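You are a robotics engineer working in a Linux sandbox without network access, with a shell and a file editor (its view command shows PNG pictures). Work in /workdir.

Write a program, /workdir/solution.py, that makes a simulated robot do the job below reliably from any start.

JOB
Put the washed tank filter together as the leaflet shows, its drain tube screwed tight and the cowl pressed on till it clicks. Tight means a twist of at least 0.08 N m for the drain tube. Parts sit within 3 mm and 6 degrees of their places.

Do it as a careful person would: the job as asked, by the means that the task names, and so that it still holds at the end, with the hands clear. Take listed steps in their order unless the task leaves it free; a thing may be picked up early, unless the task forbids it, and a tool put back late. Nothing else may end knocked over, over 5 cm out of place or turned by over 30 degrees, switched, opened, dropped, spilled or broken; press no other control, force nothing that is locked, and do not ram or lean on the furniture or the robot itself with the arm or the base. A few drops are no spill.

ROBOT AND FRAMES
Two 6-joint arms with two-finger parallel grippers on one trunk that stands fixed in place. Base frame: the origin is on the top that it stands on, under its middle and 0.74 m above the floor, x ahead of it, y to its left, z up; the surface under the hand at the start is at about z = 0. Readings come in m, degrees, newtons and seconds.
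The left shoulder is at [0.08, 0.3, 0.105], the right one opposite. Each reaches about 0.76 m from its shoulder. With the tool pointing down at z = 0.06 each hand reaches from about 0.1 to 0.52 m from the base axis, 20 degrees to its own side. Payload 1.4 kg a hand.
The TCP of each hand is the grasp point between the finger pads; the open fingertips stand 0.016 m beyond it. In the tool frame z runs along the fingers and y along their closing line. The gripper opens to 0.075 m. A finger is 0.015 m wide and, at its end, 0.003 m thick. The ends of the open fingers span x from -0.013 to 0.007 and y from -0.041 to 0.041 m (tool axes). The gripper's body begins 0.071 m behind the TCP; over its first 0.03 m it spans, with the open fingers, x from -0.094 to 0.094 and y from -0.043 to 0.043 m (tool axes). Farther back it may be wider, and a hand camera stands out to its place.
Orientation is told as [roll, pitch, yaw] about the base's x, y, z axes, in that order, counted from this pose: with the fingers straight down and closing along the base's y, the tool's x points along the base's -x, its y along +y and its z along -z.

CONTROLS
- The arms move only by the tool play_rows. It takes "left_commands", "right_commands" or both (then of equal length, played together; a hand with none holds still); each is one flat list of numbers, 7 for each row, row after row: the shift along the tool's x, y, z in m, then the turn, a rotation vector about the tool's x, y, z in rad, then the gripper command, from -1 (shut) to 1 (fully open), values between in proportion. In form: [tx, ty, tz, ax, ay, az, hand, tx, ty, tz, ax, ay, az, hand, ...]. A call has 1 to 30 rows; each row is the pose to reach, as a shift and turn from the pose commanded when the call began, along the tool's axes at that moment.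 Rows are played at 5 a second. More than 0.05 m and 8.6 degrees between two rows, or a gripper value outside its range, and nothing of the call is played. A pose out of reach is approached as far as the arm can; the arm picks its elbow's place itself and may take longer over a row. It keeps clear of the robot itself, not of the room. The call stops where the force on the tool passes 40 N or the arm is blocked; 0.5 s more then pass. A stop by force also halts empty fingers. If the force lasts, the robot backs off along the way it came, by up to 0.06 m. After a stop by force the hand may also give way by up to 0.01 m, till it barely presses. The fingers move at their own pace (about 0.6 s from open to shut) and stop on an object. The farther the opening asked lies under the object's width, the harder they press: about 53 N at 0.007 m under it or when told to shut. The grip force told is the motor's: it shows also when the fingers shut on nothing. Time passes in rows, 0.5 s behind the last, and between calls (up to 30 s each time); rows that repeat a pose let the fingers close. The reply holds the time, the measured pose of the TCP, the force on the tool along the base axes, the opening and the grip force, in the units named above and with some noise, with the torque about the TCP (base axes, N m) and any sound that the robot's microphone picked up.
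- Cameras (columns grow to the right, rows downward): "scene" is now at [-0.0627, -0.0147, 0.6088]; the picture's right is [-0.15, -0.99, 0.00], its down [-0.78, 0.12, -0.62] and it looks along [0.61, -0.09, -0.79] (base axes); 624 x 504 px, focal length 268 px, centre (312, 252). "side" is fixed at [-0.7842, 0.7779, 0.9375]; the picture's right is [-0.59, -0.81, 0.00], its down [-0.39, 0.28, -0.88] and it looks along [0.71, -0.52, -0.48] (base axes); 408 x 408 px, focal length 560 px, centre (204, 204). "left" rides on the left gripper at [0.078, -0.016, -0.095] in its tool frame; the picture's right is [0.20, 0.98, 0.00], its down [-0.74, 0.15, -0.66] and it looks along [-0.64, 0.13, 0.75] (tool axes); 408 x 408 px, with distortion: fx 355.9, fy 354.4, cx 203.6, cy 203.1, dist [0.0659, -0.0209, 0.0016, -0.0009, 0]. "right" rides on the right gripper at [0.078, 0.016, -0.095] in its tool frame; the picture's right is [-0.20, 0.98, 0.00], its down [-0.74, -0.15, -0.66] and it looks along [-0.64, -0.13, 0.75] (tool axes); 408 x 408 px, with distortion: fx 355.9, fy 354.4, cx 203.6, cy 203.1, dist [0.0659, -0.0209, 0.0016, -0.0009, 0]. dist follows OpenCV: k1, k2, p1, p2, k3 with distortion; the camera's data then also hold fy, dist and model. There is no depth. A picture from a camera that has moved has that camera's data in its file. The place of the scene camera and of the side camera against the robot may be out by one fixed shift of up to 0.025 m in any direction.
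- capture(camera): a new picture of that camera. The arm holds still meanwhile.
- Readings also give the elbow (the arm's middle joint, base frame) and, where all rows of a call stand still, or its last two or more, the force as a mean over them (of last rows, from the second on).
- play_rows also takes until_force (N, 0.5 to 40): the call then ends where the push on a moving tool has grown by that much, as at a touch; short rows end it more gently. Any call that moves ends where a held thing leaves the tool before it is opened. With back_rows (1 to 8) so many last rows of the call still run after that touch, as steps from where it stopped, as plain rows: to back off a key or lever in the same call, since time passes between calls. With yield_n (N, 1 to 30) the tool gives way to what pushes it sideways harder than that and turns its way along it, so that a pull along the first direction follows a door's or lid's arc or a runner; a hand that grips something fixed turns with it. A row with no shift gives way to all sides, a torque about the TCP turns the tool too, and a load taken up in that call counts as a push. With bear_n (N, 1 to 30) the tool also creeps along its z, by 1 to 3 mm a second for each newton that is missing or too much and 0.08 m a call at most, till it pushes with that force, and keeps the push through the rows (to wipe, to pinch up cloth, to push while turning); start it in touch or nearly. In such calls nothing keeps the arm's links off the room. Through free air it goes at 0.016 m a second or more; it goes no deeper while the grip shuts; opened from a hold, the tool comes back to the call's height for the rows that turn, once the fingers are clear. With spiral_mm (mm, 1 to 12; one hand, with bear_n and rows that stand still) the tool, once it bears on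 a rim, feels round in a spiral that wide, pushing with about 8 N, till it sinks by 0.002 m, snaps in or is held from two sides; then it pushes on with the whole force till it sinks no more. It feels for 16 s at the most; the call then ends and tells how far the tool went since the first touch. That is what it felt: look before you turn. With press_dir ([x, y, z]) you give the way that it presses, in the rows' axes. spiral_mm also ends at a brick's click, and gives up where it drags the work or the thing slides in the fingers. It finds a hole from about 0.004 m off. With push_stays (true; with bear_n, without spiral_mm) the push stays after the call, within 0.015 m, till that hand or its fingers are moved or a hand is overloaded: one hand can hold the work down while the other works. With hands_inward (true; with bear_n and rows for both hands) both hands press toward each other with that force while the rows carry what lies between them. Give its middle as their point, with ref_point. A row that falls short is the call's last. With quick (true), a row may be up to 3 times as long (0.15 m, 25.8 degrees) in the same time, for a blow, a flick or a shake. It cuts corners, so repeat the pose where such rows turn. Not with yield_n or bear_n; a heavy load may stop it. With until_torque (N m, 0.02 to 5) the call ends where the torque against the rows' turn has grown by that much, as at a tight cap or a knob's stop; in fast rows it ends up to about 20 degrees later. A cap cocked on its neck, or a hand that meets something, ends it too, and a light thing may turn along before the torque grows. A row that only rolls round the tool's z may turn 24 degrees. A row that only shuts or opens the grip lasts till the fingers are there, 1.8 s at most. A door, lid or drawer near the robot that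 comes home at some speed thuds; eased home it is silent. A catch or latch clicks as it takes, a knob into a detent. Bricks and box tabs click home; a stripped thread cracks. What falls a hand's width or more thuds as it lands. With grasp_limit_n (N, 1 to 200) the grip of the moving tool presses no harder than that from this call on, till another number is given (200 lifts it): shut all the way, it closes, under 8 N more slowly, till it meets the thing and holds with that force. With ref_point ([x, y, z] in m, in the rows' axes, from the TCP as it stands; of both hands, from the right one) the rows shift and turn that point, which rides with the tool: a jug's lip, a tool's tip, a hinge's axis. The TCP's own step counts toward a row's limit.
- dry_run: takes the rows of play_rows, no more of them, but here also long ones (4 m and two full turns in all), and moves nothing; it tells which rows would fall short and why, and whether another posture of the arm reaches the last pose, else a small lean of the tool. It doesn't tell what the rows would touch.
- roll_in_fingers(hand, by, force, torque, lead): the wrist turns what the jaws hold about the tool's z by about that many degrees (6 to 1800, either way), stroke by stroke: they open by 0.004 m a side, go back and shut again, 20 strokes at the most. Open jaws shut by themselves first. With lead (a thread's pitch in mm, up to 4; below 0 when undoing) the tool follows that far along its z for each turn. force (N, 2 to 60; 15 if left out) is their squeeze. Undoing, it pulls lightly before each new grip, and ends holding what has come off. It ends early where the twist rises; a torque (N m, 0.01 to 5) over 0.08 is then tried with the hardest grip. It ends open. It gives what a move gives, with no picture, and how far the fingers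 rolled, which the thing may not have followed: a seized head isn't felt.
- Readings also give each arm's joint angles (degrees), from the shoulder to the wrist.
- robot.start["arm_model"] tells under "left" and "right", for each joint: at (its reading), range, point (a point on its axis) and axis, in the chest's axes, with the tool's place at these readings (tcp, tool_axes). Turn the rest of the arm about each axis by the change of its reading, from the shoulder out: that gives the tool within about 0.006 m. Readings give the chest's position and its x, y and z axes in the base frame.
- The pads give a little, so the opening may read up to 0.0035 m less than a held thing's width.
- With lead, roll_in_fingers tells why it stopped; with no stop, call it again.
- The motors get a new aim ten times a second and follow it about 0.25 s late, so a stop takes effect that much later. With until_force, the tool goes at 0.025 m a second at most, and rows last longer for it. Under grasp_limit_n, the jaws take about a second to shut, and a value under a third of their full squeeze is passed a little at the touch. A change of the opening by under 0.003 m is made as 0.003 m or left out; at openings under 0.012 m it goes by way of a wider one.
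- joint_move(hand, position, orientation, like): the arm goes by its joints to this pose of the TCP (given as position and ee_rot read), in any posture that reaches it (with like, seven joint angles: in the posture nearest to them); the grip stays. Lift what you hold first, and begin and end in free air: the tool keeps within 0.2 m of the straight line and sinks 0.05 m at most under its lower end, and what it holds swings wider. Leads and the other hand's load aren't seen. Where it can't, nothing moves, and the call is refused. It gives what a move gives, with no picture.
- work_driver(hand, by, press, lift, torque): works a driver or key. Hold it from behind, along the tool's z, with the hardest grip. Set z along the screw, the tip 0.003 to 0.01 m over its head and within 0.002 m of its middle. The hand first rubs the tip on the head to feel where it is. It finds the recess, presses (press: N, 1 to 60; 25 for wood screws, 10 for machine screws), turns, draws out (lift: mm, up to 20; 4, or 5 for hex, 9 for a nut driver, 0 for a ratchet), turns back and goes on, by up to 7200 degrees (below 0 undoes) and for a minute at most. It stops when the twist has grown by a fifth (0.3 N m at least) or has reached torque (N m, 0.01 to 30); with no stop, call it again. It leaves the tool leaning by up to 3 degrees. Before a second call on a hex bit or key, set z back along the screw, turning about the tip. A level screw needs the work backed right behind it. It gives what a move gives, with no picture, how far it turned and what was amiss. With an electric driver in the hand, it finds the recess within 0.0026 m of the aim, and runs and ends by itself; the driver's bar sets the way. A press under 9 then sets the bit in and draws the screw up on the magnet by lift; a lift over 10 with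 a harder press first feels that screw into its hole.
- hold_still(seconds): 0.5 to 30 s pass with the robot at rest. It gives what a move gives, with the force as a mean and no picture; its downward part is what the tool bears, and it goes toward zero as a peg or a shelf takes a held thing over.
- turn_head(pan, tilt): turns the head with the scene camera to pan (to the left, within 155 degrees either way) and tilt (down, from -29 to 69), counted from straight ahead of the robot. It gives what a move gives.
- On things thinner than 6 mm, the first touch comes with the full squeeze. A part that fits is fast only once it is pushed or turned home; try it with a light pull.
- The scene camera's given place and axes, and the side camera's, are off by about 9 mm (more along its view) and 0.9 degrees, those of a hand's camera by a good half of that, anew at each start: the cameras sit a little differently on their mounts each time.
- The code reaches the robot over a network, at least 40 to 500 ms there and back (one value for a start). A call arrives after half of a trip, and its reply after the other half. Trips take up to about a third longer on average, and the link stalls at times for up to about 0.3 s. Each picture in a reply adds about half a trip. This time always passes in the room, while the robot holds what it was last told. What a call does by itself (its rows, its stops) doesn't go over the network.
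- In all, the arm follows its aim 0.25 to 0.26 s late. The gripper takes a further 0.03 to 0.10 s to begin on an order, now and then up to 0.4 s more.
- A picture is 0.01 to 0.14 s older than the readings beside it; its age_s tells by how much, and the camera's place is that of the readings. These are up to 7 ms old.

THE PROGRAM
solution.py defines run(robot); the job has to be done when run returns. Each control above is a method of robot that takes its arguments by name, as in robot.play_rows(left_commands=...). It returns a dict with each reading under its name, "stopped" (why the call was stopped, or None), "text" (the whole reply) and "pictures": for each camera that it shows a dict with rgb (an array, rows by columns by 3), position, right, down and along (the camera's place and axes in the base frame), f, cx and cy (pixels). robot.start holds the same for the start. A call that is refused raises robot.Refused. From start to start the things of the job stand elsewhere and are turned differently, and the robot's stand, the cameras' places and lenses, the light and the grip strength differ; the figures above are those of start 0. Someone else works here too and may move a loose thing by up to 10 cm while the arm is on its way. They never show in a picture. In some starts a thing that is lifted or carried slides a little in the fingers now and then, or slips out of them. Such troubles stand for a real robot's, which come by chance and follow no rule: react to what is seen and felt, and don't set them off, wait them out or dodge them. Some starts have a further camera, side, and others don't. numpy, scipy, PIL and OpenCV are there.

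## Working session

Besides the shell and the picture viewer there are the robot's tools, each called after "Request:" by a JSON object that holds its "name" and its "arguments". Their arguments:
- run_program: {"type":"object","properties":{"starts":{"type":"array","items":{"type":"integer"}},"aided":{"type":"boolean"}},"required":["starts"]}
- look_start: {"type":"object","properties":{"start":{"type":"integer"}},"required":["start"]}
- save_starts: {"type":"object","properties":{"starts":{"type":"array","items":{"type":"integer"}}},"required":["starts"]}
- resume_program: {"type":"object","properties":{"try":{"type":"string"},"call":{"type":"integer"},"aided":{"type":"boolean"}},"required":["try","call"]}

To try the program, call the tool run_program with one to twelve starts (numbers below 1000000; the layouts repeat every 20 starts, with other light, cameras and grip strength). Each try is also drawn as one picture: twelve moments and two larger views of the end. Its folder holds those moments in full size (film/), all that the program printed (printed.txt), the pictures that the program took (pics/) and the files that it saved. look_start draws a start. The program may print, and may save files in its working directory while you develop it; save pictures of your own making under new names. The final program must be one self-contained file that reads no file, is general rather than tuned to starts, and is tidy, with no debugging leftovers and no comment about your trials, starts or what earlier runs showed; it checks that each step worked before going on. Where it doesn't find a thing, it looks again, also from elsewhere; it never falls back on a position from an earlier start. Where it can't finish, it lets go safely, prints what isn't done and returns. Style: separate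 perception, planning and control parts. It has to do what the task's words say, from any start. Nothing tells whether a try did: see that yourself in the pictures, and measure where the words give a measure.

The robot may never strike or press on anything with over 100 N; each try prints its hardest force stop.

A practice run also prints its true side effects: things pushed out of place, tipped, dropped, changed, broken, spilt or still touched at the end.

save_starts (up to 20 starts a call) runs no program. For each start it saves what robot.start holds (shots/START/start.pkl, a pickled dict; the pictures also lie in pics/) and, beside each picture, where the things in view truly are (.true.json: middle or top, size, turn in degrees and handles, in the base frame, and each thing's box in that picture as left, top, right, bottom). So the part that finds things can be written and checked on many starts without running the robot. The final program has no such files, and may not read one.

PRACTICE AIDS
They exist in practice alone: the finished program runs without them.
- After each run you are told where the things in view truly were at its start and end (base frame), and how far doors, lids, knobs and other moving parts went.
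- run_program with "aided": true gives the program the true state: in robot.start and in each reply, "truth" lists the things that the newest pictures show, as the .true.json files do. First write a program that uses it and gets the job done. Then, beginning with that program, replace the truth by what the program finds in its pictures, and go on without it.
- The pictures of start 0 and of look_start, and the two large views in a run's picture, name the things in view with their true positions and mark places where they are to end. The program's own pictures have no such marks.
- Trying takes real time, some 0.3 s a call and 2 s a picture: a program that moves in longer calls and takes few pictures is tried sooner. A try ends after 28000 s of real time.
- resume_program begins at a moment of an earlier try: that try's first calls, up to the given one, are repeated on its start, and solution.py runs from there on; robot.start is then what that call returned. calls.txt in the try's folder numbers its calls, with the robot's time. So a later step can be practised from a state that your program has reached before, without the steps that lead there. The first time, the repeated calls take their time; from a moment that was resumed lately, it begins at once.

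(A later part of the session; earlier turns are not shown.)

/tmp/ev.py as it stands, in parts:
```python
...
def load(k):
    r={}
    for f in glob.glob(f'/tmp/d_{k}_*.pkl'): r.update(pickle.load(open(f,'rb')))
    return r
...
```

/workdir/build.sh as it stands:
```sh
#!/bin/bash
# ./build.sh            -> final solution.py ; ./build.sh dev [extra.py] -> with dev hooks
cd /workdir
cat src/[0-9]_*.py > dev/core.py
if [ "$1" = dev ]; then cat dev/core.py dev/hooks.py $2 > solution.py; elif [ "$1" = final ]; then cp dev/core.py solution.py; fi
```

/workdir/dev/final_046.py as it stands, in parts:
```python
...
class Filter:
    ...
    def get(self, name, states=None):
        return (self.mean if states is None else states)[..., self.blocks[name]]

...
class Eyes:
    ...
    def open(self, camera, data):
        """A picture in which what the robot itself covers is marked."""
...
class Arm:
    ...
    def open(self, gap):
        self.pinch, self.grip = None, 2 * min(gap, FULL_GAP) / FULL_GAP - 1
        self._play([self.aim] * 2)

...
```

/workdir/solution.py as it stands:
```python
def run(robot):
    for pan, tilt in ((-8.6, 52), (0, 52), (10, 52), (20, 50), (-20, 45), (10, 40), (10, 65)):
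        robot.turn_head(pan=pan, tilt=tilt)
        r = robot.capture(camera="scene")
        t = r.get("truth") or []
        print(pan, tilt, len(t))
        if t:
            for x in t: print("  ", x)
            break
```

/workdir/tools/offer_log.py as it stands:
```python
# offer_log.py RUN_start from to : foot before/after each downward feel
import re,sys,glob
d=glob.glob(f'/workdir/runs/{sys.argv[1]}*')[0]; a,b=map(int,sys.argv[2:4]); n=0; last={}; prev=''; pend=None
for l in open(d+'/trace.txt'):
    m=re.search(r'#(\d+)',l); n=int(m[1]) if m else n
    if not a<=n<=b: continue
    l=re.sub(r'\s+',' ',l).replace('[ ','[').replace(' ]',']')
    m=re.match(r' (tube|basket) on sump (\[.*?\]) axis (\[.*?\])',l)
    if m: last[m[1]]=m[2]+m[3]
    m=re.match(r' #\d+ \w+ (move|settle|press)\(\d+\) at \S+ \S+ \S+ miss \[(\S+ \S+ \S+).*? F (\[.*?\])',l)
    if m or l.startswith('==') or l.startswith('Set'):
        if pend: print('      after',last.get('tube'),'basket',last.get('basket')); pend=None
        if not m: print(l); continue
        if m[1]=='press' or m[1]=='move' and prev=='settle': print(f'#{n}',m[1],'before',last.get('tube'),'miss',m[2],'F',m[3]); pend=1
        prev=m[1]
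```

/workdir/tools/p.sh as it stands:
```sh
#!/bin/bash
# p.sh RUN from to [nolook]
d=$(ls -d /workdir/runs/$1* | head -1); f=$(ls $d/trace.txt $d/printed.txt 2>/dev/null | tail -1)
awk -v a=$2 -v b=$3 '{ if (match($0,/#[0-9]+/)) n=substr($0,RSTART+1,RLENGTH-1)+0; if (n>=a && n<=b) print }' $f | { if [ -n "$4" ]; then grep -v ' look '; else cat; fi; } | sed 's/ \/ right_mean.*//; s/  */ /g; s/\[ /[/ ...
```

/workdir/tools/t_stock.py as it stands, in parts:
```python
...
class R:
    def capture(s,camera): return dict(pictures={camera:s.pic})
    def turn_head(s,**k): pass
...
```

View /workdir/runs/048_start314/film.png

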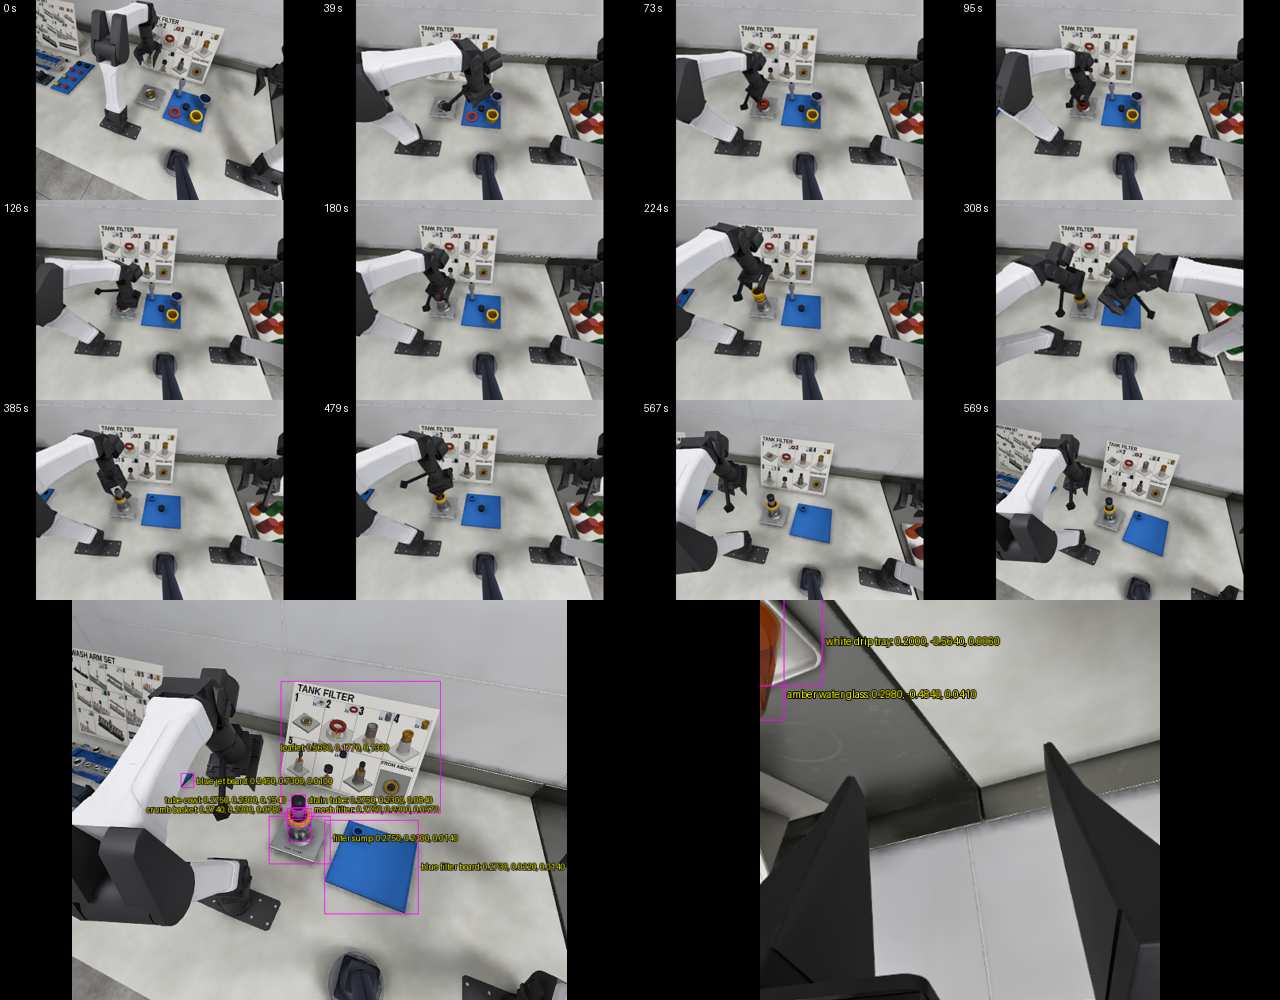

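```bash
cd /workdir && ls runs/048_start314 runs/048_start314/pics runs/048_start314/film; cp dev/final_046.py solution.py; for f in runs/0{36,37,38,39,40,41,45}*/printed.txt; do tail -n1 $f | grep -o "mesh \[[^]]*\]" | awk '{print $4}' | tr -d ']'; done | sort -n | tr '\n' ' '
```

```text
runs/048_start314:
calls.txt
film
film.png
pics
printed.txt
solution.py

runs/048_start314/film:
00_0s.png
01_39s.png
02_73s.png
03_95s.png
04_126s.png
05_180s.png
06_224s.png
07_308s.png
08_385s.png
09_479s.png
10_567s.png
11_569s.png

runs/048_start314/pics:
361_scene.json
361_scene.png
363_scene.json
363_scene.png
365_scene.json
365_scene.png
367_scene.json
367_scene.png
20.9 20.9 21.2 21.5 21.7 21.8 21.9 21.9 21.9 21.9 22.0 22.0 22.0 22.0 22.1 22.1 22.1 22.2 22.2 22.2 22.2 22.2 22.3 22.3 22.4 22.4 22.4 22.4 22.5 22.6 22.6 22.6 22.6 22.6 22.6 22.7 22.7 22.7 22.7 22.7 22.8 22.8 22.8 22.9 22.9 22.9 23.0 23.0 23.0 23.0 23.1 23.1 23.2 23.2 23.2 23.2 23.2 23.3 23.3 23.3 23.3 23.3 23.3 23.4 23.5 23.5 23.5 23.5 23.5 23.6 23.9 24.0 24.1 24.2 24.3 24.4 24.4 24.5 24.7 25.2 25.5 25.8 
```

```bash
cd /workdir
cat > dev/truth.py <<'E'


def tell_truth(robot, tag=''):
    for pan, tilt in ((20, 50), (28, 52), (14, 54), (35, 55), (20, 62), (45, 50), (20, 40), (-30, 50)):
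        robot.turn_head(pan=pan, tilt=tilt)
        t = {x['name']: x for x in robot.capture(camera="scene").get("truth") or []}
        if 'filter sump' in t:
            s = np.array(t['filter sump']['centre'])
            print('TRUTH', tag, pan, tilt, '; '.join('%s %s z%.0f t%s' % (n.split()[0] if n == 'mesh filter' else n.split()[1], np.round((np.array(t[n]['centre']) - s)[:2] * 1e3).astype(int).tolist(), t[n]['foot_top_z'][0] * 1e3, t[n]['tilt'])
                  for n in ('sump seal', 'mesh filter', 'crumb basket', 'drain tube', 'tube cowl') if n in t))
            return t
    print('TRUTH none')


_run_job = run


def run(robot):
    _run_job(robot)
    tell_truth(robot)
E
./build.sh dev dev/truth.py; python -c "import solution"
```

```text
(no output)
```

Request:
{"name": "run_program", "arguments": {"starts": [340,341,342,343,344,345,346,347,350,353,356,359], "aided": true}}

```text
start 340: the program ran to its end; ended at 693 s after 401 calls; force stops 0; side effects: none; picture: runs/049_start340/film.png
truly, at the start (base frame, m): 
truly, at the end (base frame, m): 
#127 Setback: the part slipped out of the fingers
#351 == #351 nip -> 0.16
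#385 The tank filter is together.
#385 == end #385 looks 127  961s
cowl [1.2, -0.3, 140.6] mesh [0.9, 0.3, 21.9] tube [1.6, -0.9, 15.5] basket [0.5, 1.1, 51.7]
TRUTH none

start 341: the program ran to its end; ended at 880 s after 519 calls; force stops 0; side effects: none; picture: runs/049_start341/film.png
truly, at the start (base frame, m): 
truly, at the end (base frame, m): sump seal middle [0.175, 0.18, 0.017], turned -124.0 degrees; mesh filter middle [0.175, 0.179, 0.057], turned 144.0 degrees; crumb basket middle [0.174, 0.179, 0.078], turned 166.0 degrees; drain tube middle [0.175, 0.18, 0.084], turned 2.0 degrees; tube cowl middle [0.175, 0.18, 0.154], turned 112.0 degrees; filter sump middle [0.175, 0.18, 0.014], turned -90.0 degrees; leaflet middle [0.429, 0.146, 0.133], turned -84.0 degrees; flush cap middle [0.238, 0.65, 0.017], turned 90.0 degrees; white drip tray middle [0.1, -0.614, 0.006], turned -90.0 degrees; blue filter board middle [0.177, -0.035, 0.014], turned -85.0 degrees; wash jet middle [0.114, 0.65, 0.023], turned 90.0 degrees; blue jet board middle [0.145, 0.68, 0.01], turned -90.0 degrees; wash jet middle [0.052, 0.65, 0.023], turned 90.0 degrees; wash jet middle [0.176, 0.71, 0.023], turned 90.0 degrees; drive jet middle [0.114, 0.71, 0.023], turned 90.0 degrees; drive jet middle [0.052, 0.71, 0.023], turned 90.0 degrees
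#107 Setback: the basket is not where it was
#193 Setback: the part slipped out of the fingers
#220 Setback: the part slipped out of the fingers
#244 Setback: the part slipped out of the fingers
#348 Setback: the tube doesn't go home
#479 == #479 nip -> 0.41000000000000003
#517 The tank filter is together.
#517 == end #517 looks 168  1245s
basket [-0.5, -0.9, 52.0] cowl [2.3, 1.5, 140.7] mesh [0.0, -0.8, 22.8] tube [0.4, 2.9, 16.1]
TRUTH  20 50 seal [0, 0] z12 t0; mesh [0, -1] z22 t0; basket [-1, -1] z52 t0; tube [0, 0] z15 t0; cowl [0, 0] z141 t0

start 342: the program ran to its end; ended at 588 s after 318 calls; force stops 0; side effects: none; picture: runs/049_start342/film.png
truly, at the start (base frame, m): 
truly, at the end (base frame, m): 
#261 == #261 nip -> 0.16999999999999998
#302 The tank filter is together.
#302 == end #302 looks 98  872s
basket [0.4, 0.3, 52.0] cowl [1.6, -0.1, 140.3] mesh [1.3, -0.2, 22.5] tube [-0.4, 0.5, 14.3]
TRUTH none

start 343: the program ran to its end; ended at 566 s after 309 calls; force stops 0; side effects: none; picture: runs/049_start343/film.png
truly, at the start (base frame, m): 
truly, at the end (base frame, m): 
#257 == #257 nip -> 0.27
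#293 The tank filter is together.
#293 == end #293 looks 98  794s
basket [-0.3, 0.4, 52.1] cowl [1.2, -0.2, 140.6] mesh [0.8, -0.7, 22.8] tube [-0.1, 0.1, 14.7]
TRUTH none

start 344: the program ran to its end; ended at 516 s after 323 calls; force stops 0; side effects: none; picture: runs/049_start344/film.png
truly, at the start (base frame, m): 
truly, at the end (base frame, m): 
#265 == #265 nip -> 0.3
#307 The tank filter is together.
#307 == end #307 looks 98  755s
basket [-0.9, 0.3, 52.4] cowl [1.3, -0.8, 140.6] mesh [-0.6, -2.4, 23.2] tube [-0.5, -1.0, 14.8]
TRUTH none

start 345: the program ran to its end; ended at 558 s after 350 calls; force stops 0; side effects: none; picture: runs/049_start345/film.png
truly, at the start (base frame, m): 
truly, at the end (base frame, m): 
#116 Setback: the basket is not where it was
#306 == #306 nip -> 0.36
#348 The tank filter is together.
#348 == end #348 looks 106  818s
basket [-0.2, 0.7, 52.3] cowl [1.2, 0.0, 141.0] mesh [0.4, 0.6, 22.5] tube [-0.4, 0.1, 14.5]
TRUTH  20 50 seal [0, 0] z12 t0; mesh [1, 0] z22 t0; basket [0, 1] z52 t0; tube [0, 0] z15 t0; cowl [0, 0] z141 t0

start 346: the program ran to its end; ended at 494 s after 312 calls; force stops 0; side effects: none; picture: runs/049_start346/film.png
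truly, at the start (base frame, m): 
truly, at the end (base frame, m): 
#259 == #259 nip -> 0.33
#296 The tank filter is together.
#296 == end #296 looks 98  738s
basket [-0.9, 1.2, 51.7] cowl [1.0, -0.1, 140.1] mesh [-0.7, 1.4, 22.6] tube [-0.3, 0.1, 14.1]
TRUTH none

start 347: the program ran to its end; ended at 746 s after 377 calls; force stops 0; side effects: none; picture: runs/049_start347/film.png
truly, at the start (base frame, m): 
truly, at the end (base frame, m): 
#328 == #328 nip -> 0.35
#361 The tank filter is together.
#361 == end #361 looks 124  1046s
basket [-2.2, -0.1, 52.8] cowl [-1.7, 0.4, 141.2] mesh [-1.9, -0.1, 23.3] tube [-2.8, 0.6, 15.4]
TRUTH none

start 350: the program ran to its end; ended at 645 s after 314 calls; force stops 0; side effects: none; picture: runs/049_start350/film.png
truly, at the start (base frame, m): 
truly, at the end (base frame, m): sump seal middle [0.275, 0.13, 0.017], turned 131.0 degrees; mesh filter middle [0.275, 0.13, 0.057], turned -16.0 degrees; crumb basket middle [0.274, 0.131, 0.078], turned 126.0 degrees; drain tube middle [0.275, 0.13, 0.084], turned 99.0 degrees; tube cowl middle [0.275, 0.13, 0.154], turned 109.0 degrees; filter sump middle [0.275, 0.13, 0.014], turned -90.0 degrees; amber water glass middle [0.298, -0.584, 0.041], turned 90.0 degrees; wash jet middle [0.214, 0.6, 0.023], turned 90.0 degrees; wash jet middle [0.276, 0.6, 0.023], turned 90.0 degrees; wash jet middle [0.152, 0.6, 0.023], turned 90.0 degrees; blue filter board middle [0.275, -0.08, 0.014], turned -90.0 degrees; flush cap middle [0.338, 0.6, 0.017], turned 90.0 degrees; blue jet board middle [0.245, 0.63, 0.01], turned -90.0 degrees; wash jet middle [0.276, 0.66, 0.023], turned 90.0 degrees; drive jet middle [0.152,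 0.66, 0.023], turned 90.0 degrees; flush cap middle [0.338, 0.66, 0.017], turned 90.0 degrees
#264 == #264 nip -> 0.08
#276 == #276 nip -> 0.26
#312 The tank filter is together.
#312 == end #312 looks 100  873s
basket [-1.1, 0.9, 51.9] cowl [1.0, 0.0, 140.1] mesh [-0.3, 0.4, 23.2] tube [0.0, 0.0, 14.1]
TRUTH  20 50 seal [0, 0] z12 t0; mesh [0, 0] z22 t0; basket [-1, 1] z52 t0; tube [0, 0] z15 t0; cowl [0, 0] z141 t0

start 353: the program ran to its end; ended at 629 s after 311 calls; force stops 0; side effects: none; picture: runs/049_start353/film.png
truly, at the start (base frame, m): 
truly, at the end (base frame, m): 
#262 == #262 nip -> 0.17
#295 The tank filter is together.
#295 == end #295 looks 100  858s
basket [-0.7, -1.1, 53.1] cowl [0.9, -0.1, 141.7] mesh [-1.7, -0.7, 24.1] tube [-0.7, -0.0, 15.3]
TRUTH none

start 356: the program ran to its end; ended at 1422 s after 886 calls; force stops 0; side effects: none; picture: runs/049_start356/film.png
truly, at the start (base frame, m): 
truly, at the end (base frame, m): 
#261 Setback: the tube doesn't go into its opening
#365 Setback: the tube doesn't go into its opening
#558 Setback: the tube doesn't go into its opening
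#677 Setback: the tube doesn't go into its opening
#833 == #833 nip -> 0.29000000000000004
#870 The tank filter is together.
#870 == end #870 looks 335  2072s
basket [-0.3, -0.3, 52.3] cowl [1.3, -0.2, 140.6] mesh [-0.2, 0.7, 24.2] tube [0.1, -0.4, 16.7]
TRUTH none

start 359: the program ran to its end; ended at 614 s after 353 calls; force stops 0; side effects: none; picture: runs/049_start359/film.png
truly, at the start (base frame, m): 
truly, at the end (base frame, m): 
#300 == #300 nip -> 0.24
#337 The tank filter is together.
#337 == end #337 looks 108  879s
basket [-0.4, 0.6, 51.5] cowl [1.3, -0.3, 140.0] mesh [1.1, 0.3, 22.1] tube [-1.5, 0.9, 15.9]
TRUTH none
```

```bash
cd /workdir && cp dev/final_046.py solution.py; grep -n "GRASP\|Setback" runs/049_start356/trace.txt | cut -c1-150; python tools/offer_log.py 049_start356 140 800 | cut -c1-160; python - <<'E'
import pickle
for s in (356,341,345,350):
    L=pickle.load(open(f'/workdir/runs/049_start{s}/log.pkl','rb'))
    print(s,[(i+1,c[1].get('camera'),len(c[2]['truth'])) for i,c in enumerate(L['calls']) if c[2].get('truth')][:20])
E
```

```text
14:GRASP seal upright left cost 1.8 tilt 5 h 5 q [-50.  29.  89.  57.   0.   3.] home 1.8s
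100:GRASP mesh upright left cost 2.4 tilt 22 h 32 q [-53.  50.  48.  60.   5.  13.] home 1.1s
148:GRASP basket upright left cost 1.4 tilt 12 h 44 q [-63.  43.  57.  67.  -0.  -2.] home 0.7s
197:GRASP tube lying right cost 4.8 tilt 90 h 110 q [24. 28. 92. 47. -5. 55.] home 0.7s
426:Setback: the tube doesn't go into its opening
648:Setback: the tube doesn't go into its opening
678:GRASP tube lying right cost 3.1 tilt 80 h 109 q [  7.  24. 101.  63.  -3.   5.] home 0.7s
985:Setback: the tube doesn't go into its opening
1200:Setback: the tube doesn't go into its opening
1230:GRASP tube lying right cost 5.4 tilt 70 h 108 q [ 10.  17. 114.  65. -10.   5.] home 0.8s
1451:GRASP cowl upright left cost 2.0 tilt 25 h 6 q [-54.  28.  93.  34.  -1.  -2.] home 0.5s
#143 press before None miss -0.07 -0.14 0.98 F [-3.4, 2.3, -2.6]
      after None basket [-0.13 -0.22 51.86][-0.17 0.14]
== #147 fit tube (439s) 
#164 move before [8.12 -153.69 17.95][0.86 -0.51 0.05] miss -0.18 0.71 -2.35 F [3.9, 0.9, -0.6]
      after [8.06 -153.41 50.91][0.86 -0.51 0.05] basket [-0.07 0.03 51.68][0.15 -0.2]
== #165 put tube (466s) 
== #172 enter tube (482s) 
#179 move before [-2.74 0.31 57.65][-0.12 -0.03] miss 0.29 1.43 -0.02 F [-0.1, 0.7, -1.3]
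      after [-0.88 2.74 47.68][-0.07 -0.33] basket [-2.76 0.34 53.92][1.61 0.63]
== #181 enter tube (497s) 
#189 move before [-0.94 -0.86 30.29][0.01 0.01] miss -0.01 1.12 5.39 F [0.2, 0.7, -0.2]
      after [-0.71 1.38 26.27][-0.09 -0.57] basket [-2.22 -0.43 51.95][1.02 0.15]
#199 move before [-0.88 -0.77 30.89][0.05 -0.14] miss -1.29 1.53 6.24 F [-0.2, -1.3, -3.2]
      after [-0.77 1.3 26.35][-0.23 -0.81] basket [-2.09 -0.41 51.99][0.87 0.09]
#217 move before [-1.5 -1.1 31.5][-0.16 -0.25] miss 1.27 0.59 7.07 F [-0.7, 0.9, -4.8]
      after [0.33 0.01 27.85][-0.52 -0.9] basket [-2.01 -0.39 52.05][0.82 0.04]
#232 move before [0.01 -1.64 29.84][0.3 0.21] miss 0.06 0.92 6.65 F [-1.2, 0.8, 3.1]
      after [1.27 1.15 27.8][-0.48 -1.13] basket [-0.66 0.94 52.28][0.84 -0.34]
#250 move before [-1.38 -0.98 30.34][-0.02 -0.06] miss 0.27 0.31 5.7 F [1.3, 3.0, -2.8]
      after [-1.61 1.68 26.52][-0.35 -0.68] basket [-2.24 -0.05 52.79][0.61 -0.43]
#259 move before [0.2 0.9 31.57][-0.03 0.03] miss 0.82 0.62 7.26 F [-0.2, 2.2, -0.6]
      after [1.76 3.94 28.41][-0.56 -1.03] basket [-0.59 2.69 52.9][1.03 0.04]
Setback: the tube doesn't go into its opening 
== #261 recover (700s) 
== #270 fit tube (727s) 
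== #270 put tube (727s) 
== #278 enter tube (746s) 
#292 move before [-0.5 1.35 58.85][-0.14 -0.24] miss -0.83 0.4 -0.92 F [-0.8, -0.1, -0.4]
      after [-2.28 0.52 45.07][0.2 0.39] basket [-0.73 1.73 52.41][1.08 -0.03]
== #294 enter tube (771s) 
#305 move before [-1.56 -0.62 30.88][-0.03 -0.05] miss 0.66 -0.22 7.17 F [0.5, 2.6, -0.6]
      after [0.39 0.73 28.22][-0.45 -0.9] basket [-1.92 0.25 52.65][0.71 -0.3]
#317 move before [-0.65 -0.51 30.89][-0.1 -0.12] miss 0.91 0.43 6.63 F [-1.3, 0.5, 3.4]
      after [0.43 1.27 28.27][-0.54 -0.93] basket [-1.97 0.29 52.73][0.74 -0.33]
#333 move before [-0.72 -1.93 32.01][-0.28 -0.1] miss 0.55 -0.16 7.31 F [1.6, 0.9, -0.7]
      after [-0.44 -0.42 28.47][-0.19 -1.24] basket [-1.97 -0.15 52.92][0.96 -0.48]
#341 move before [0.59 -1.88 30.84][-0.32 0.33] miss 0.28 0.83 7.22 F [-1.5, 0.5, 2.7]
      after [2.24 3. 28.87][-0.24 -1.41] basket [0.34 2.67 53.51][1.67 -0.48]
#351 move before [-1.81 -0.09 31.33][0.01 -0.3] miss 0.02 0.04 8.35 F [0.4, -1.3, -2.4]
      after [-0.4 1.82 29.69][-0.92 -1.2] basket [-2.43 1.78 53.98][0.76 -0.44]
#363 move before [-0.56 1.51 32.15][0.29 -0.53] miss -0.62 1.54 8.37 F [-1.6, -4.6, 2.6]
      after [0.7 4.29 30.77][-0.67 -1.1] basket [-1.26 4.42 56.66][4. -1.61]
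Setback: the tube doesn't go into its opening 
== #365 recover (968s) 
== #374 fit tube (992s) 
== #379 locate tube (1003s) 
#398 move before [-88.76 -385.2 10.09][1. 0.02 0.05] miss 1.4 -0.71 -1.74 F [-0.6, 0.8, -3.0]
      after [-87.37 -385.66 42.35][1. 0.02 0.06] basket [0.21 -0.9 52.45][0.73 -0.51]
== #399 put tube (1061s) 
== #406 enter tube (1075s) 
#418 move before [-1.71 -0.57 58.96][-0.11 -0.17] miss 1.29 2.56 9.85 F [-0.5, -0.4, -0.5]
      after [0.28 4.71 57.07][-0.64 -1.48] basket [-1.69 0.37 52.49][0.67 -0.38]
#432 move before [-1.53 -1.05 58.93][-0.12 -0.02] miss 0.45 1.57 7.53 F [-1.5, -3.3, -2.0]
      after [-1.2 2.89 54.04][-0.38 -1.19] basket [-1.57 0.4 52.52][0.62 -0.43]
#450 move before [-3.61 -1.6 57.51][0.23 0.04] miss -1.06 2.34 7.19 F [-0.5, -1.6, -0.8]
      after [-2.8 2.97 53.87][-0.54 -1.28] basket [-1.49 0.42 52.53][0.57 -0.44]
#461 move before [-0.54 -1.62 58.33][-0.15 -0.05] miss 0.45 0.85 9.16 F [-1.4, -1.1, -1.2]
      after [0.65 1.94 55.63][-0.54 -1.36] basket [-1.43 0.41 52.54][0.52 -0.43]
#473 move before [-3.35 0.14 58.28][-0.03 0.07] miss 0.41 0.47 1.54 F [0.3, 4.3, -3.6]
      after [-2.34 -0.51 46.88][0.03 0.12] basket [-1.7 0.47 52.65][0.72 -0.32]
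== #475 enter tube (1180s) 
#490 move before [-2.57 -0.86 30.33][0.06 -0.11] miss 0.53 1.64 7.6 F [-0.4, 0.0, 0.8]
      after [0.48 2.6 28.56][-0.45 -1.34] basket [-1.67 1.21 53.11][1.2 -0.27]
#506 move before [-1.5 -0.52 30.52][0.04 -0.02] miss -0.71 0.34 7.78 F [-1.4, -2.5, 1.8]
      after [-0.75 0.77 28.89][-0.28 -0.87] basket [-3.14 -0.25 53.15][1.43 0.45]
#521 move before [0.43 -1.78 31.73][-0.29 -0.12] miss 1.22 0.62 7.78 F [-0.4, -1.2, 0.4]
      after [0.36 -1.07 29.14][-0.39 -1.1] basket [-0.46 -0.21 56.43][3.9 -6.28]
#530 move before [0.57 -1.64 30.72][0.14 -0.37] miss 0.99 0.39 7.93 F [-2.2, -2.1, -1.6]
      after [2.36 0.47 29.12][-0.46 -1.15] basket [0.94 0.72 56.73][5.82 -5.36]
#544 move before [-1.64 -0.26 31.55][0.12 -0.39] miss 0.11 0.64 8.15 F [-1.8, -0.3, -0.4]
      after [-3.57 2.04 30.56][-0.54 -1.41] basket [-5.09 1.73 55.04][1.17 0.16]
#556 move before [0.27 0.67 30.67][-0.48 0.28] miss 0.23 0.92 8.68 F [-2.0, -1.1, 1.0]
      after [2.13 2.99 29.34][0.07 -1.12] basket [0.44 2.4 56.65][7.08 -2.15]
Setback: the tube doesn't go into its opening 
== #558 recover (1368s) 
== #567 fit tube (1389s) 
== #567 put tube (1389s) 
== #575 enter tube (1404s) 
#582 move before [-2.54 -0.07 57.76][-0.07 0.07] miss -0.64 0.13 -2.2 F [1.7, 1.1, -2.5]
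      after [-3.31 -1.02 43.56][0.27 0.2] basket [-3.4 1.31 52.7][0.37 -1.05]
== #584 enter tube (1418s) 
#598 move before [-2.17 -0.69 29.85][0.07 -0.] miss -0.18 1.71 7.22 F [-1.8, -2.7, -1.4]
      after [-3.93 2.59 27.98][-0.43 -1.19] basket [-5.96 1.18 52.59][1.28 -0.21]
#618 move before [2.64 0.98 31.26][-0.85 0.56] miss 1.09 1.63 7.99 F [-0.5, 0.6, -0.2]
      after [-1.46 -1.9 28.28][0.06 -0.86] basket [-2.48 -1.29 54.63][4.55 -0.91]
#632 move before [-1.06 -1.58 30.36][-0.25 -0.12] miss 1.06 0.54 6.42 F [-2.0, 0.0, 4.4]
      after [1.15 0.97 28.4][-0.77 -0.9] basket [-1.33 0.24 55.58][7.18 -1.9]
#641 move before [0.13 -1.79 30.47][-0.12 -0.03] miss 0.6 1.56 7.91 F [-1.3, -1.1, -0.5]
      after [1.66 1.18 28.63][-0.33 -0.95] basket [-0.28 0.55 56.96][9.88 -2.58]
#660 move before [-0.83 -0.13 30.85][-0.28 -0.15] miss 1.67 0.72 8.23 F [-0.9, -1.1, -1.4]
      after [-0.22 2.74 28.88][-0.63 -0.99] basket [-2.18 0.85 53.61][-0.04 -0.29]
#675 move before [-0.4 1.26 29.64][0.01 0.03] miss 0.43 1.59 7.57 F [-0.2, 0.4, 0.5]
      after [2.01 4.54 28.9][-0.59 -0.99] basket [0.12 3.19 54.65][2.91 0.55]
Setback: the tube doesn't go into its opening 
== #677 recover (1633s) 
== #686 fit tube (1655s) 
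== #691 locate tube (1665s) 
#708 move before [-169.79 -362.69 12.21][1. 0.03 0.04] miss 2.24 -0.1 -1.81 F [-4.4, 0.5, -0.7]
      after [-167.17 -362.49 42.38][1. 0.03 0.07] basket [-0.26 0.7 52.98][0.56 -0.66]
== #709 put tube (1720s) 
== #716 enter tube (1734s) 
#734 move before [-0.22 -0.49 57.4][-0.06 -0.08] miss -0.73 0.12 -0.28 F [-2.1, -2.9, -2.3]
      after [-1.7 -0.62 46.09][0.23 0.09] basket [-0.32 0.57 52.41][0.73 -0.25]
== #736 enter tube (1758s) 
#746 move before [-1.77 -0.77 30.3][-0.14 -0.04] miss -0.24 1.65 3.77 F [-3.8, -6.9, -2.3]
      after [-1.92 1.87 24.77][-0.01 -0.63] basket [-1.98 -0.07 52.57][1. -0.27]
#751 press before [-1.92 1.87 24.77][-0.01 -0.63] miss -1.1 0.74 0.64 F [-1.5, -2.1, -1.1]
      after [-2.03 2.27 20.99][0.5 -0.94] basket [-1.95 0.1 52.51][1. -0.27]
== #757 screw_tube (1796s) 
356 [(150, None, 11), (151, 'right', 11), (152, None, 11), (153, 'right', 11), (154, None, 11), (155, None, 11), (156, 'right', 11), (157, None, 11), (158, 'right', 11), (159, None, 11), (160, None, 11), (161, 'right', 11), (162, None, 11), (163, 'right', 11), (164, None, 11), (165, 'right', 11), (166, None, 11), (167, None, 11), (168, 'scene', 16), (169, 'right', 16)]
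341 [(118, None, 14), (119, 'right', 16), (120, None, 16), (121, 'right', 15), (122, None, 15), (123, 'right', 15), (124, 'scene', 15), (161, None, 15), (162, 'right', 15), (163, None, 15), (164, 'right', 15), (165, None, 15), (166, None, 15), (167, 'right', 15), (168, None, 15), (169, 'right', 15), (170, None, 15), (171, 'right', 15), (172, None, 15), (220, None, 15)]
345 [(125, None, 16), (126, 'right', 16), (127, None, 16), (128, 'right', 16), (129, None, 16), (130, 'right', 16), (131, None, 16), (132, 'right', 16), (133, 'scene', 16), (187, None, 8), (188, 'right', 8), (189, 'left', 8), (190, None, 8), (191, 'right', 8), (192, 'left', 8), (193, None, 8), (194, None, 8), (195, None, 8), (196, 'right', 8), (197, 'left', 8)]
350 [(155, None, 8), (156, 'right', 8), (157, 'left', 8), (158, None, 8), (159, 'right', 8), (160, 'left', 8), (161, None, 8), (162, None, 8), (163, None, 8), (164, None, 8), (165, None, 8), (166, None, 8), (167, None, 8), (168, 'right', 8), (169, 'left', 8), (170, None, 8), (171, 'right', 8), (172, 'left', 8), (173, None, 8), (174, 'right', 8)]
```

```bash
cd /workdir && W=200 tools/p.sh 049_start356 165 200 | cut -c1-190 | grep -v "mesh on"; python - <<'E'
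import pickle
L=pickle.load(open(f'/workdir/runs/049_start356/log.pkl','rb'))
for x in L['calls'][168][2]['truth'][:9]: print(x['name'],x['centre'],x['yaw'],x['tilt'])
E
```

```text
 #165 look right corr [0.19 -0.19 0.47]: board q0.98 n50 s2 | tube q0.86 n131 s0
 tube on sump [8.06 -153.41 50.91] axis [0.86 -0.51 0.05] in hand [109.74 -0.24 10.56] axis [-1. 0. 0.]
== #165 put tube (466s)
 #167 right travel(2) at [311.02 121.41 232.61] miss [0.08 -0.39 -1.98 -0.5 0.1 -0.24] F [-0.5, -1.1, -0.7] Tz 0.0 gap 28.9 31.3
 #168 look scene corr None: basket q0.87 n42 s0 | board q0.93 n36 s0 | sump q0.41 n83 s0 | mesh q0.69 n27 s0
 #169 look right corr [-0. -0. 0.01]: tube q0.90 n130 s0
 tube on sump [0.83 -0.76 123.16] axis [-0.23 0.24] in hand [109.39 -0.44 11.72] axis [-1. 0. -0.01]
 #170 left travel(1) at [195.82 245.42 211.91] miss [2.7 -0.07 0.77 -0.14 -0.3 0.37] F [-0.6, -3.4, 3.9] Tz 0.09 gap 73.7 0.2
 #171 look left corr [-0.59 -0.17 -0.22]: basket q0.83 n131 s0 | board q0.92 n79 s1 | sump q0.36 n152 s0 | tube!(0.64) q0.74 n115 s3 | mesh q0.66 n57 s1 | cowl q0.81 n28 s0
 basket on sump [-0.27 -0.05 51.92] axis [0.22 -0.17] 
 tube on sump [4.89 -3.95 118.59] axis [-1.58 2.62] in hand [112.57 -5.05 12.05] axis [-1. 0.05 0.01]
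 #172 look right corr [2.58 -0.42 -3.52]: tube q0.91 n130 s16
 tube on sump [4.14 -3.15 118.42] axis [-0.42 1.5] in hand [109.11 -0.7 12.25] axis [-1. 0.01 -0.01]
== #172 enter tube (482s)
 #173 right move(1) at [309.98 120.93 169.5] miss [-0.05 0.97 0.38 0.07 0.02 0.19] F [-1.1, -3.5, -3.1] Tz -0.02 gap 28.9 31.5
 #174 look left corr [-0.09 0.05 0.08]: basket q0.76 n115 s0 | board q0.91 n79 s0 | sump!(0.35) q0.56 n152 s1 | tube q0.56 n74 s2 | mesh q0.64 n53 s0 | cowl q0.78 n15 s0
 basket on sump [-2.07 1.11 51.92] axis [0.28 -0.13] 
 tube on sump [-3.65 0.25 57.89] axis [0.18 0.27] in hand [109.21 -0.66 12.05] axis [-1. 0.01 -0.01]
 #175 look right corr [0.02 0.06 -0.03]: tube q0.90 n131 s1
 tube on sump [-3.66 0.27 57.86] axis [0.21 0.23] in hand [109.21 -0.63 12.06] axis [-1. 0.01 -0.01]
 #176 right settle(1) at [309.83 120.4 166.97] miss [-0.28 0.28 0.24 0.03 -0.14 -0.06] F [-0.1, -0.9, -0.5] Tz 0.04 gap 28.9 31.0
 #177 look left corr [-0.06 0.01 0.02]: basket q0.78 n114 s0 | board q0.91 n78 s0 | sump q0.55 n152 s0 | tube q0.53 n72 s0 | mesh q0.64 n53 s0 | cowl q0.77 n17 s0
 basket on sump [-2.09 1.11 51.93] axis [0.32 -0.13] 
 tube on sump [-2.74 0.3 57.66] axis [-0.13 -0.01] in hand [109.21 -0.63 12.05] axis [-1. 0.01 -0.01]
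 #178 look right corr [0.01 0.03 -0.]: tube q0.91 n131 s0
 tube on sump [-2.74 0.31 57.65] axis [-0.12 -0.03] in hand [109.22 -0.62 12.06] axis [-1. 0.01 -0.01]
 #178 right settle(0) at [309.84 120.44 166.94] miss [-0.23 0.26 0.19 0.03 -0.12 -0.03] F [-0.1, -0.9, -0.5] Tz 0.04 gap 28.9 31.0
 #179 right move(1) at [310.35 121.61 155.23] miss [0.29 1.43 -0.02 0.08 -0.03 0.07] F [-0.1, 0.7, -1.3] Tz -0.01 gap 28.9 31.2
 #180 look left corr [-0.03 0. 0.03]: basket q0.72 n114 s0 | board q0.89 n76 s0 | sump q0.55 n152 s0 | tube q0.53 n62 s0 | mesh q0.62 n53 s0 | cowl q0.79 n24 s0
 basket on sump [-2.11 1.13 51.93] axis [0.35 -0.13] 
 tube on sump [-2.98 1.12 45.73] axis [0.3 0.24] in hand [109.33 -0.54 11.38] axis [-1. 0.01 0.]
 #181 look right corr [1.52 0.79 1.91]: basket!(0.53) q0.93 n69 s3 | tube q0.87 n116 s1
 basket on sump [-2.76 0.34 53.92] axis [1.61 0.63] 
 tube on sump [-0.88 2.74 47.68] axis [-0.07 -0.33] in hand [109.36 -0.46 11.72] axis [-1. 0. -0.]
== #181 enter tube (497s)
 #182 right move(1) at [313.13 120.18 143.84] miss [0.93 0.99 1.41 0.12 -0.24 0.05] F [0.7, -0.1, -2.6] Tz 0.01 gap 28.9 31.4
 #183 look left corr [0. -0.01 0.02]: basket q0.59 n115 s2 | board q0.78 n65 s0 | sump q0.55 n153 s0 | mesh q0.61 n52 s0 | tube q0.48 n52 s0 | cowl q0.83 n27 s0
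 basket on sump [-4.02 0.19 53.] axis [1.48 0.41] 
 tube on sump [-0.87 -0.36 33.23] axis [-0.16 -0.03] in hand [109.39 -0.45 11.67] axis [-1. 0. -0.]
 #184 look right corr [-0.03 0.55 -0.54]: basket q0.82 n141 s6 | tube q0.82 n91 s0 | mesh q0.94 n57 s8
 basket on sump [-2.81 -0.44 52.05] axis [1.23 0.3] 
 tube on sump [-0.82 -0.07 32.76] axis [-0.19 -0.02] in hand [109.3 -0.45 11.75] axis [-1. 0. -0.01]
 #186 right settle(2) at [312.28 119.39 140.01] miss [0.06 -0. 0.12 -0.01 -0. -0.08] F [-0.5, 0.5, -1.7] Tz 0.03 gap 28.9 31.1
 #187 look left corr [0.06 0.14 0.01]: basket q0.60 n114 s1 | board q0.78 n61 s1 | sump q0.55 n154 s1 | mesh q0.64 n52 s0 | tube q0.48 n50 s0 | cowl q0.78 n23 s0
 basket on sump [-2.65 -0.32 52.13] axis [1.18 0.25] 
 tube on sump [-0.71 -1.19 30.39] axis [0. 0.04] in hand [109.35 -0.43 11.67] axis [-1. 0. -0.01]
 #188 look right corr [-0.23 0.33 -0.13]: basket q0.85 n144 s3 | tube q0.83 n88 s0 | mesh q0.83 n65 s6
 basket on sump [-2.36 -0.45 51.97] axis [1.1 0.19] 
 tube on sump [-0.94 -0.86 30.29] axis [0.01 0.01] in hand [109.33 -0.44 11.72] axis [-1. 0. -0.01]
 #188 right settle(0) at [312.02 119.75 139.7] miss [-0.26 0.28 -0.21 -0.01 0.01 -0.1] F [-0.5, 0.5, -1.7] Tz 0.03 gap 28.9 31.1
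 #189 right move(1) at [312.27 120.59 135.3] miss [-0.01 1.12 5.39 0.59 -0.15 0.08] F [0.2, 0.7, -0.2] Tz -0.01 gap 28.9 31.6
 #190 look left corr [0.01 0.01 -0.]: basket q0.60 n111 s0 | sump q0.56 n154 s0 | board q0.77 n58 s0 | mesh q0.63 n52 s0 | tube q0.47 n49 s0 | cowl q0.84 n18 s0
 basket on sump [-2.33 -0.41 51.99] axis [1.07 0.19] 
 tube on sump [-0.71 0.66 26.4] axis [-0.05 -0.36] in hand [109.13 -0.54 11.06] axis [-1. 0. -0.]
 #191 look right corr [-0.19 0.26 0.06]: basket q0.88 n143 s2 | tube q0.76 n79 s1 | mesh q0.84 n73 s2
 basket on sump [-2.22 -0.43 51.95] axis [1.02 0.15] 
 tube on sump [-0.71 1.38 26.27] axis [-0.09 -0.57] in hand [109.32 -0.35 11.54] axis [-1. 0. -0.01]
 #192 right move(1) at [312.03 119.88 143.1] miss [-0.26 0.38 0.72 0. -0.01 0.23] F [0.9, 1.1, -0.8] Tz 0.02 gap 28.9 30.5
 #193 look left corr [-0.01 0.01 0.01]: basket q0.57 n115 s0 | board q0.82 n64 s0 | sump q0.56 n154 s0 | mesh q0.60 n52 s0 | tube q0.48 n51 s0 | cowl q0.80 n27 s0
 basket on sump [-2.2 -0.41 51.97] axis [0.99 0.14] 
 tube on sump [-1.11 -0.86 33.58] axis [0. 0.06] in hand [109.35 -0.36 11.43] axis [-1. 0. -0.]
 #194 look right corr [0.01 -0.06 -0.28]: basket q0.84 n137 s1 | tube q0.81 n95 s0 | mesh q0.84 n55 s1
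 basket on sump [-2.15 -0.41 51.97] axis [0.93 0.12] 
 tube on sump [-0.95 -0.92 33.35] axis [-0.03 0.08] in hand [109.29 -0.38 11.61] axis [-1. 0. -0.01]
 #196 right settle(2) at [312.64 119.32 140.15] miss [0.39 -0.15 0.3 0.11 0.09 -0.04] F [-0.9, 0.0, -2.3] Tz 0.0 gap 28.9 31.1
 #197 look left corr [-0.02 0.02 0.]: basket q0.60 n114 s0 | board q0.84 n61 s0 | sump q0.58 n154 s0 | mesh q0.60 n52 s0 | tube q0.44 n51 s1 | cowl q0.79 n25 s0
 basket on sump [-2.13 -0.41 51.99] axis [0.91 0.1] 
 tube on sump [-0.54 -1.18 30.76] axis [0.07 -0.12] in hand [109.32 -0.38 11.56] axis [-1. 0. -0.01]
 #198 look right corr [-0.41 0.35 0.12]: basket q0.86 n138 s4 | tube q0.86 n89 s0 | mesh q0.90 n63 s1
 basket on sump [-2.1 -0.42 51.98] axis [0.88 0.1] 
 tube on sump [-0.88 -0.77 30.89] axis [0.05 -0.14] in hand [109.3 -0.39 11.64] axis [-1. 0. -0.01]
 #198 right settle(0) at [312.16 119.58 140.25] miss [-0.12 0.08 0.38 0.14 0.05 -0.13] F [-0.9, 0.0, -2.3] Tz 0.0 gap 28.9 31.1
 #199 right move(1) at [310.99 121.03 136.11] miss [-1.29 1.53 6.24 1.06 -0.4 0.36] F [-0.2, -1.3, -3.2] Tz 0.02 gap 28.9 31.5
 #200 look left corr [-0.01 0.01 -0.]: basket q0.59 n112 s0 | sump q0.56 n154 s0 | board q0.72 n58 s0 | mesh q0.61 n52 s0 | tube q0.50 n49 s0 | cowl q0.83 n19 s0
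 basket on sump [-2.09 -0.41 51.99] axis [0.87 0.09] 
 tube on sump [-2.37 1.1 27.01] axis [0.17 -0.34] in hand [109.27 -0.44 9.85] axis [-1. 0. 0.01]
sump seal [0.325, 0.13, 0.017] 108.0 0
mesh filter [0.326, 0.129, 0.057] 119.0 0
crumb basket [0.325, 0.13, 0.078] 113.0 0
drain tube [0.327, 0.13, 0.187] -127.0 2
tube cowl [0.335, -0.062, 0.021] 85.0 0
filter sump [0.325, 0.13, 0.014] -90.0 0
blue filter board [0.335, -0.067, 0.014] -95.0 0
wash jet [0.264, 0.6, 0.023] 90.0 0
wash jet [0.202, 0.6, 0.023] 90.0 0
```

```bash
cd /workdir && python - <<'E'
import cv2,numpy as np,pickle
d='runs/049_start356/'
ims=[]
for n in ('171','174'):
    im=cv2.imread(d+f'v{n}_left.jpg')[::-1,::-1]; ims.append(cv2.resize(im[300:612,130:480],None,fx=1.7,fy=1.7,interpolation=cv2.INTER_CUBIC))
raw=pickle.load(open(d+'w174.pkl','rb'))[2]['rgb'][::-1,::-1,::-1]
raw=cv2.resize(raw,None,fx=1.5,fy=1.5,interpolation=cv2.INTER_CUBIC)
ims.append(cv2.resize(raw[300:612,130:480],None,fx=1.7,fy=1.7,interpolation=cv2.INTER_CUBIC))
cv2.imwrite('/tmp/s.png',np.hstack(ims))
E
grep -c "sump!" runs/0{36,37,38,39,40,41,45,49}*/trace.txt | awk -F: '{printf "%s:%s ", substr($1,6,3) substr($1,15,3), $2}' | tr -d '/t'
```

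```text
036100:0 036101:0 036102:1 036103:1 036104:0 036105:1 036106:0 036107:0 036108:1 036109:1 036110:1 036111:0 037104:0 037112:0 037113:1 037114:1 037115:1 037116:2 037117:0 037118:0 037119:1 037121:1 037124:0 037127:1 038130:0 038132:0 038133:2 038134:2 038136:0 038138:0 038139:0 038141:1 038143:1 038147:0 038156:0 038159:1 039132:1 039133:2 039138:0 039144:0 039145:1 039146:1 039148:0 039149:0 039152:1 039153:0 039159:0 03984:1 040138:3 040148:1 040152:1 040153:0 040159:1 040160:2 040161:0 040167:0 040169:0 040170:0 040174:0 040176:0 041138:1 041148:0 041152:1 041180:0 041181:1 041182:0 041183:0 041185:0 041187:2 041189:2 041193:0 041199:1 045181:0 045192:1 045193:2 045196:0 045198:2 045199:0 045201:0 045204:0 045207:2 045210:1 045213:2 045219:0 049340:1 049341:0 049342:0 049343:0 049344:0 049345:0 049346:0 049347:2 049350:0 049353:0 049356:6 049359:0 
```

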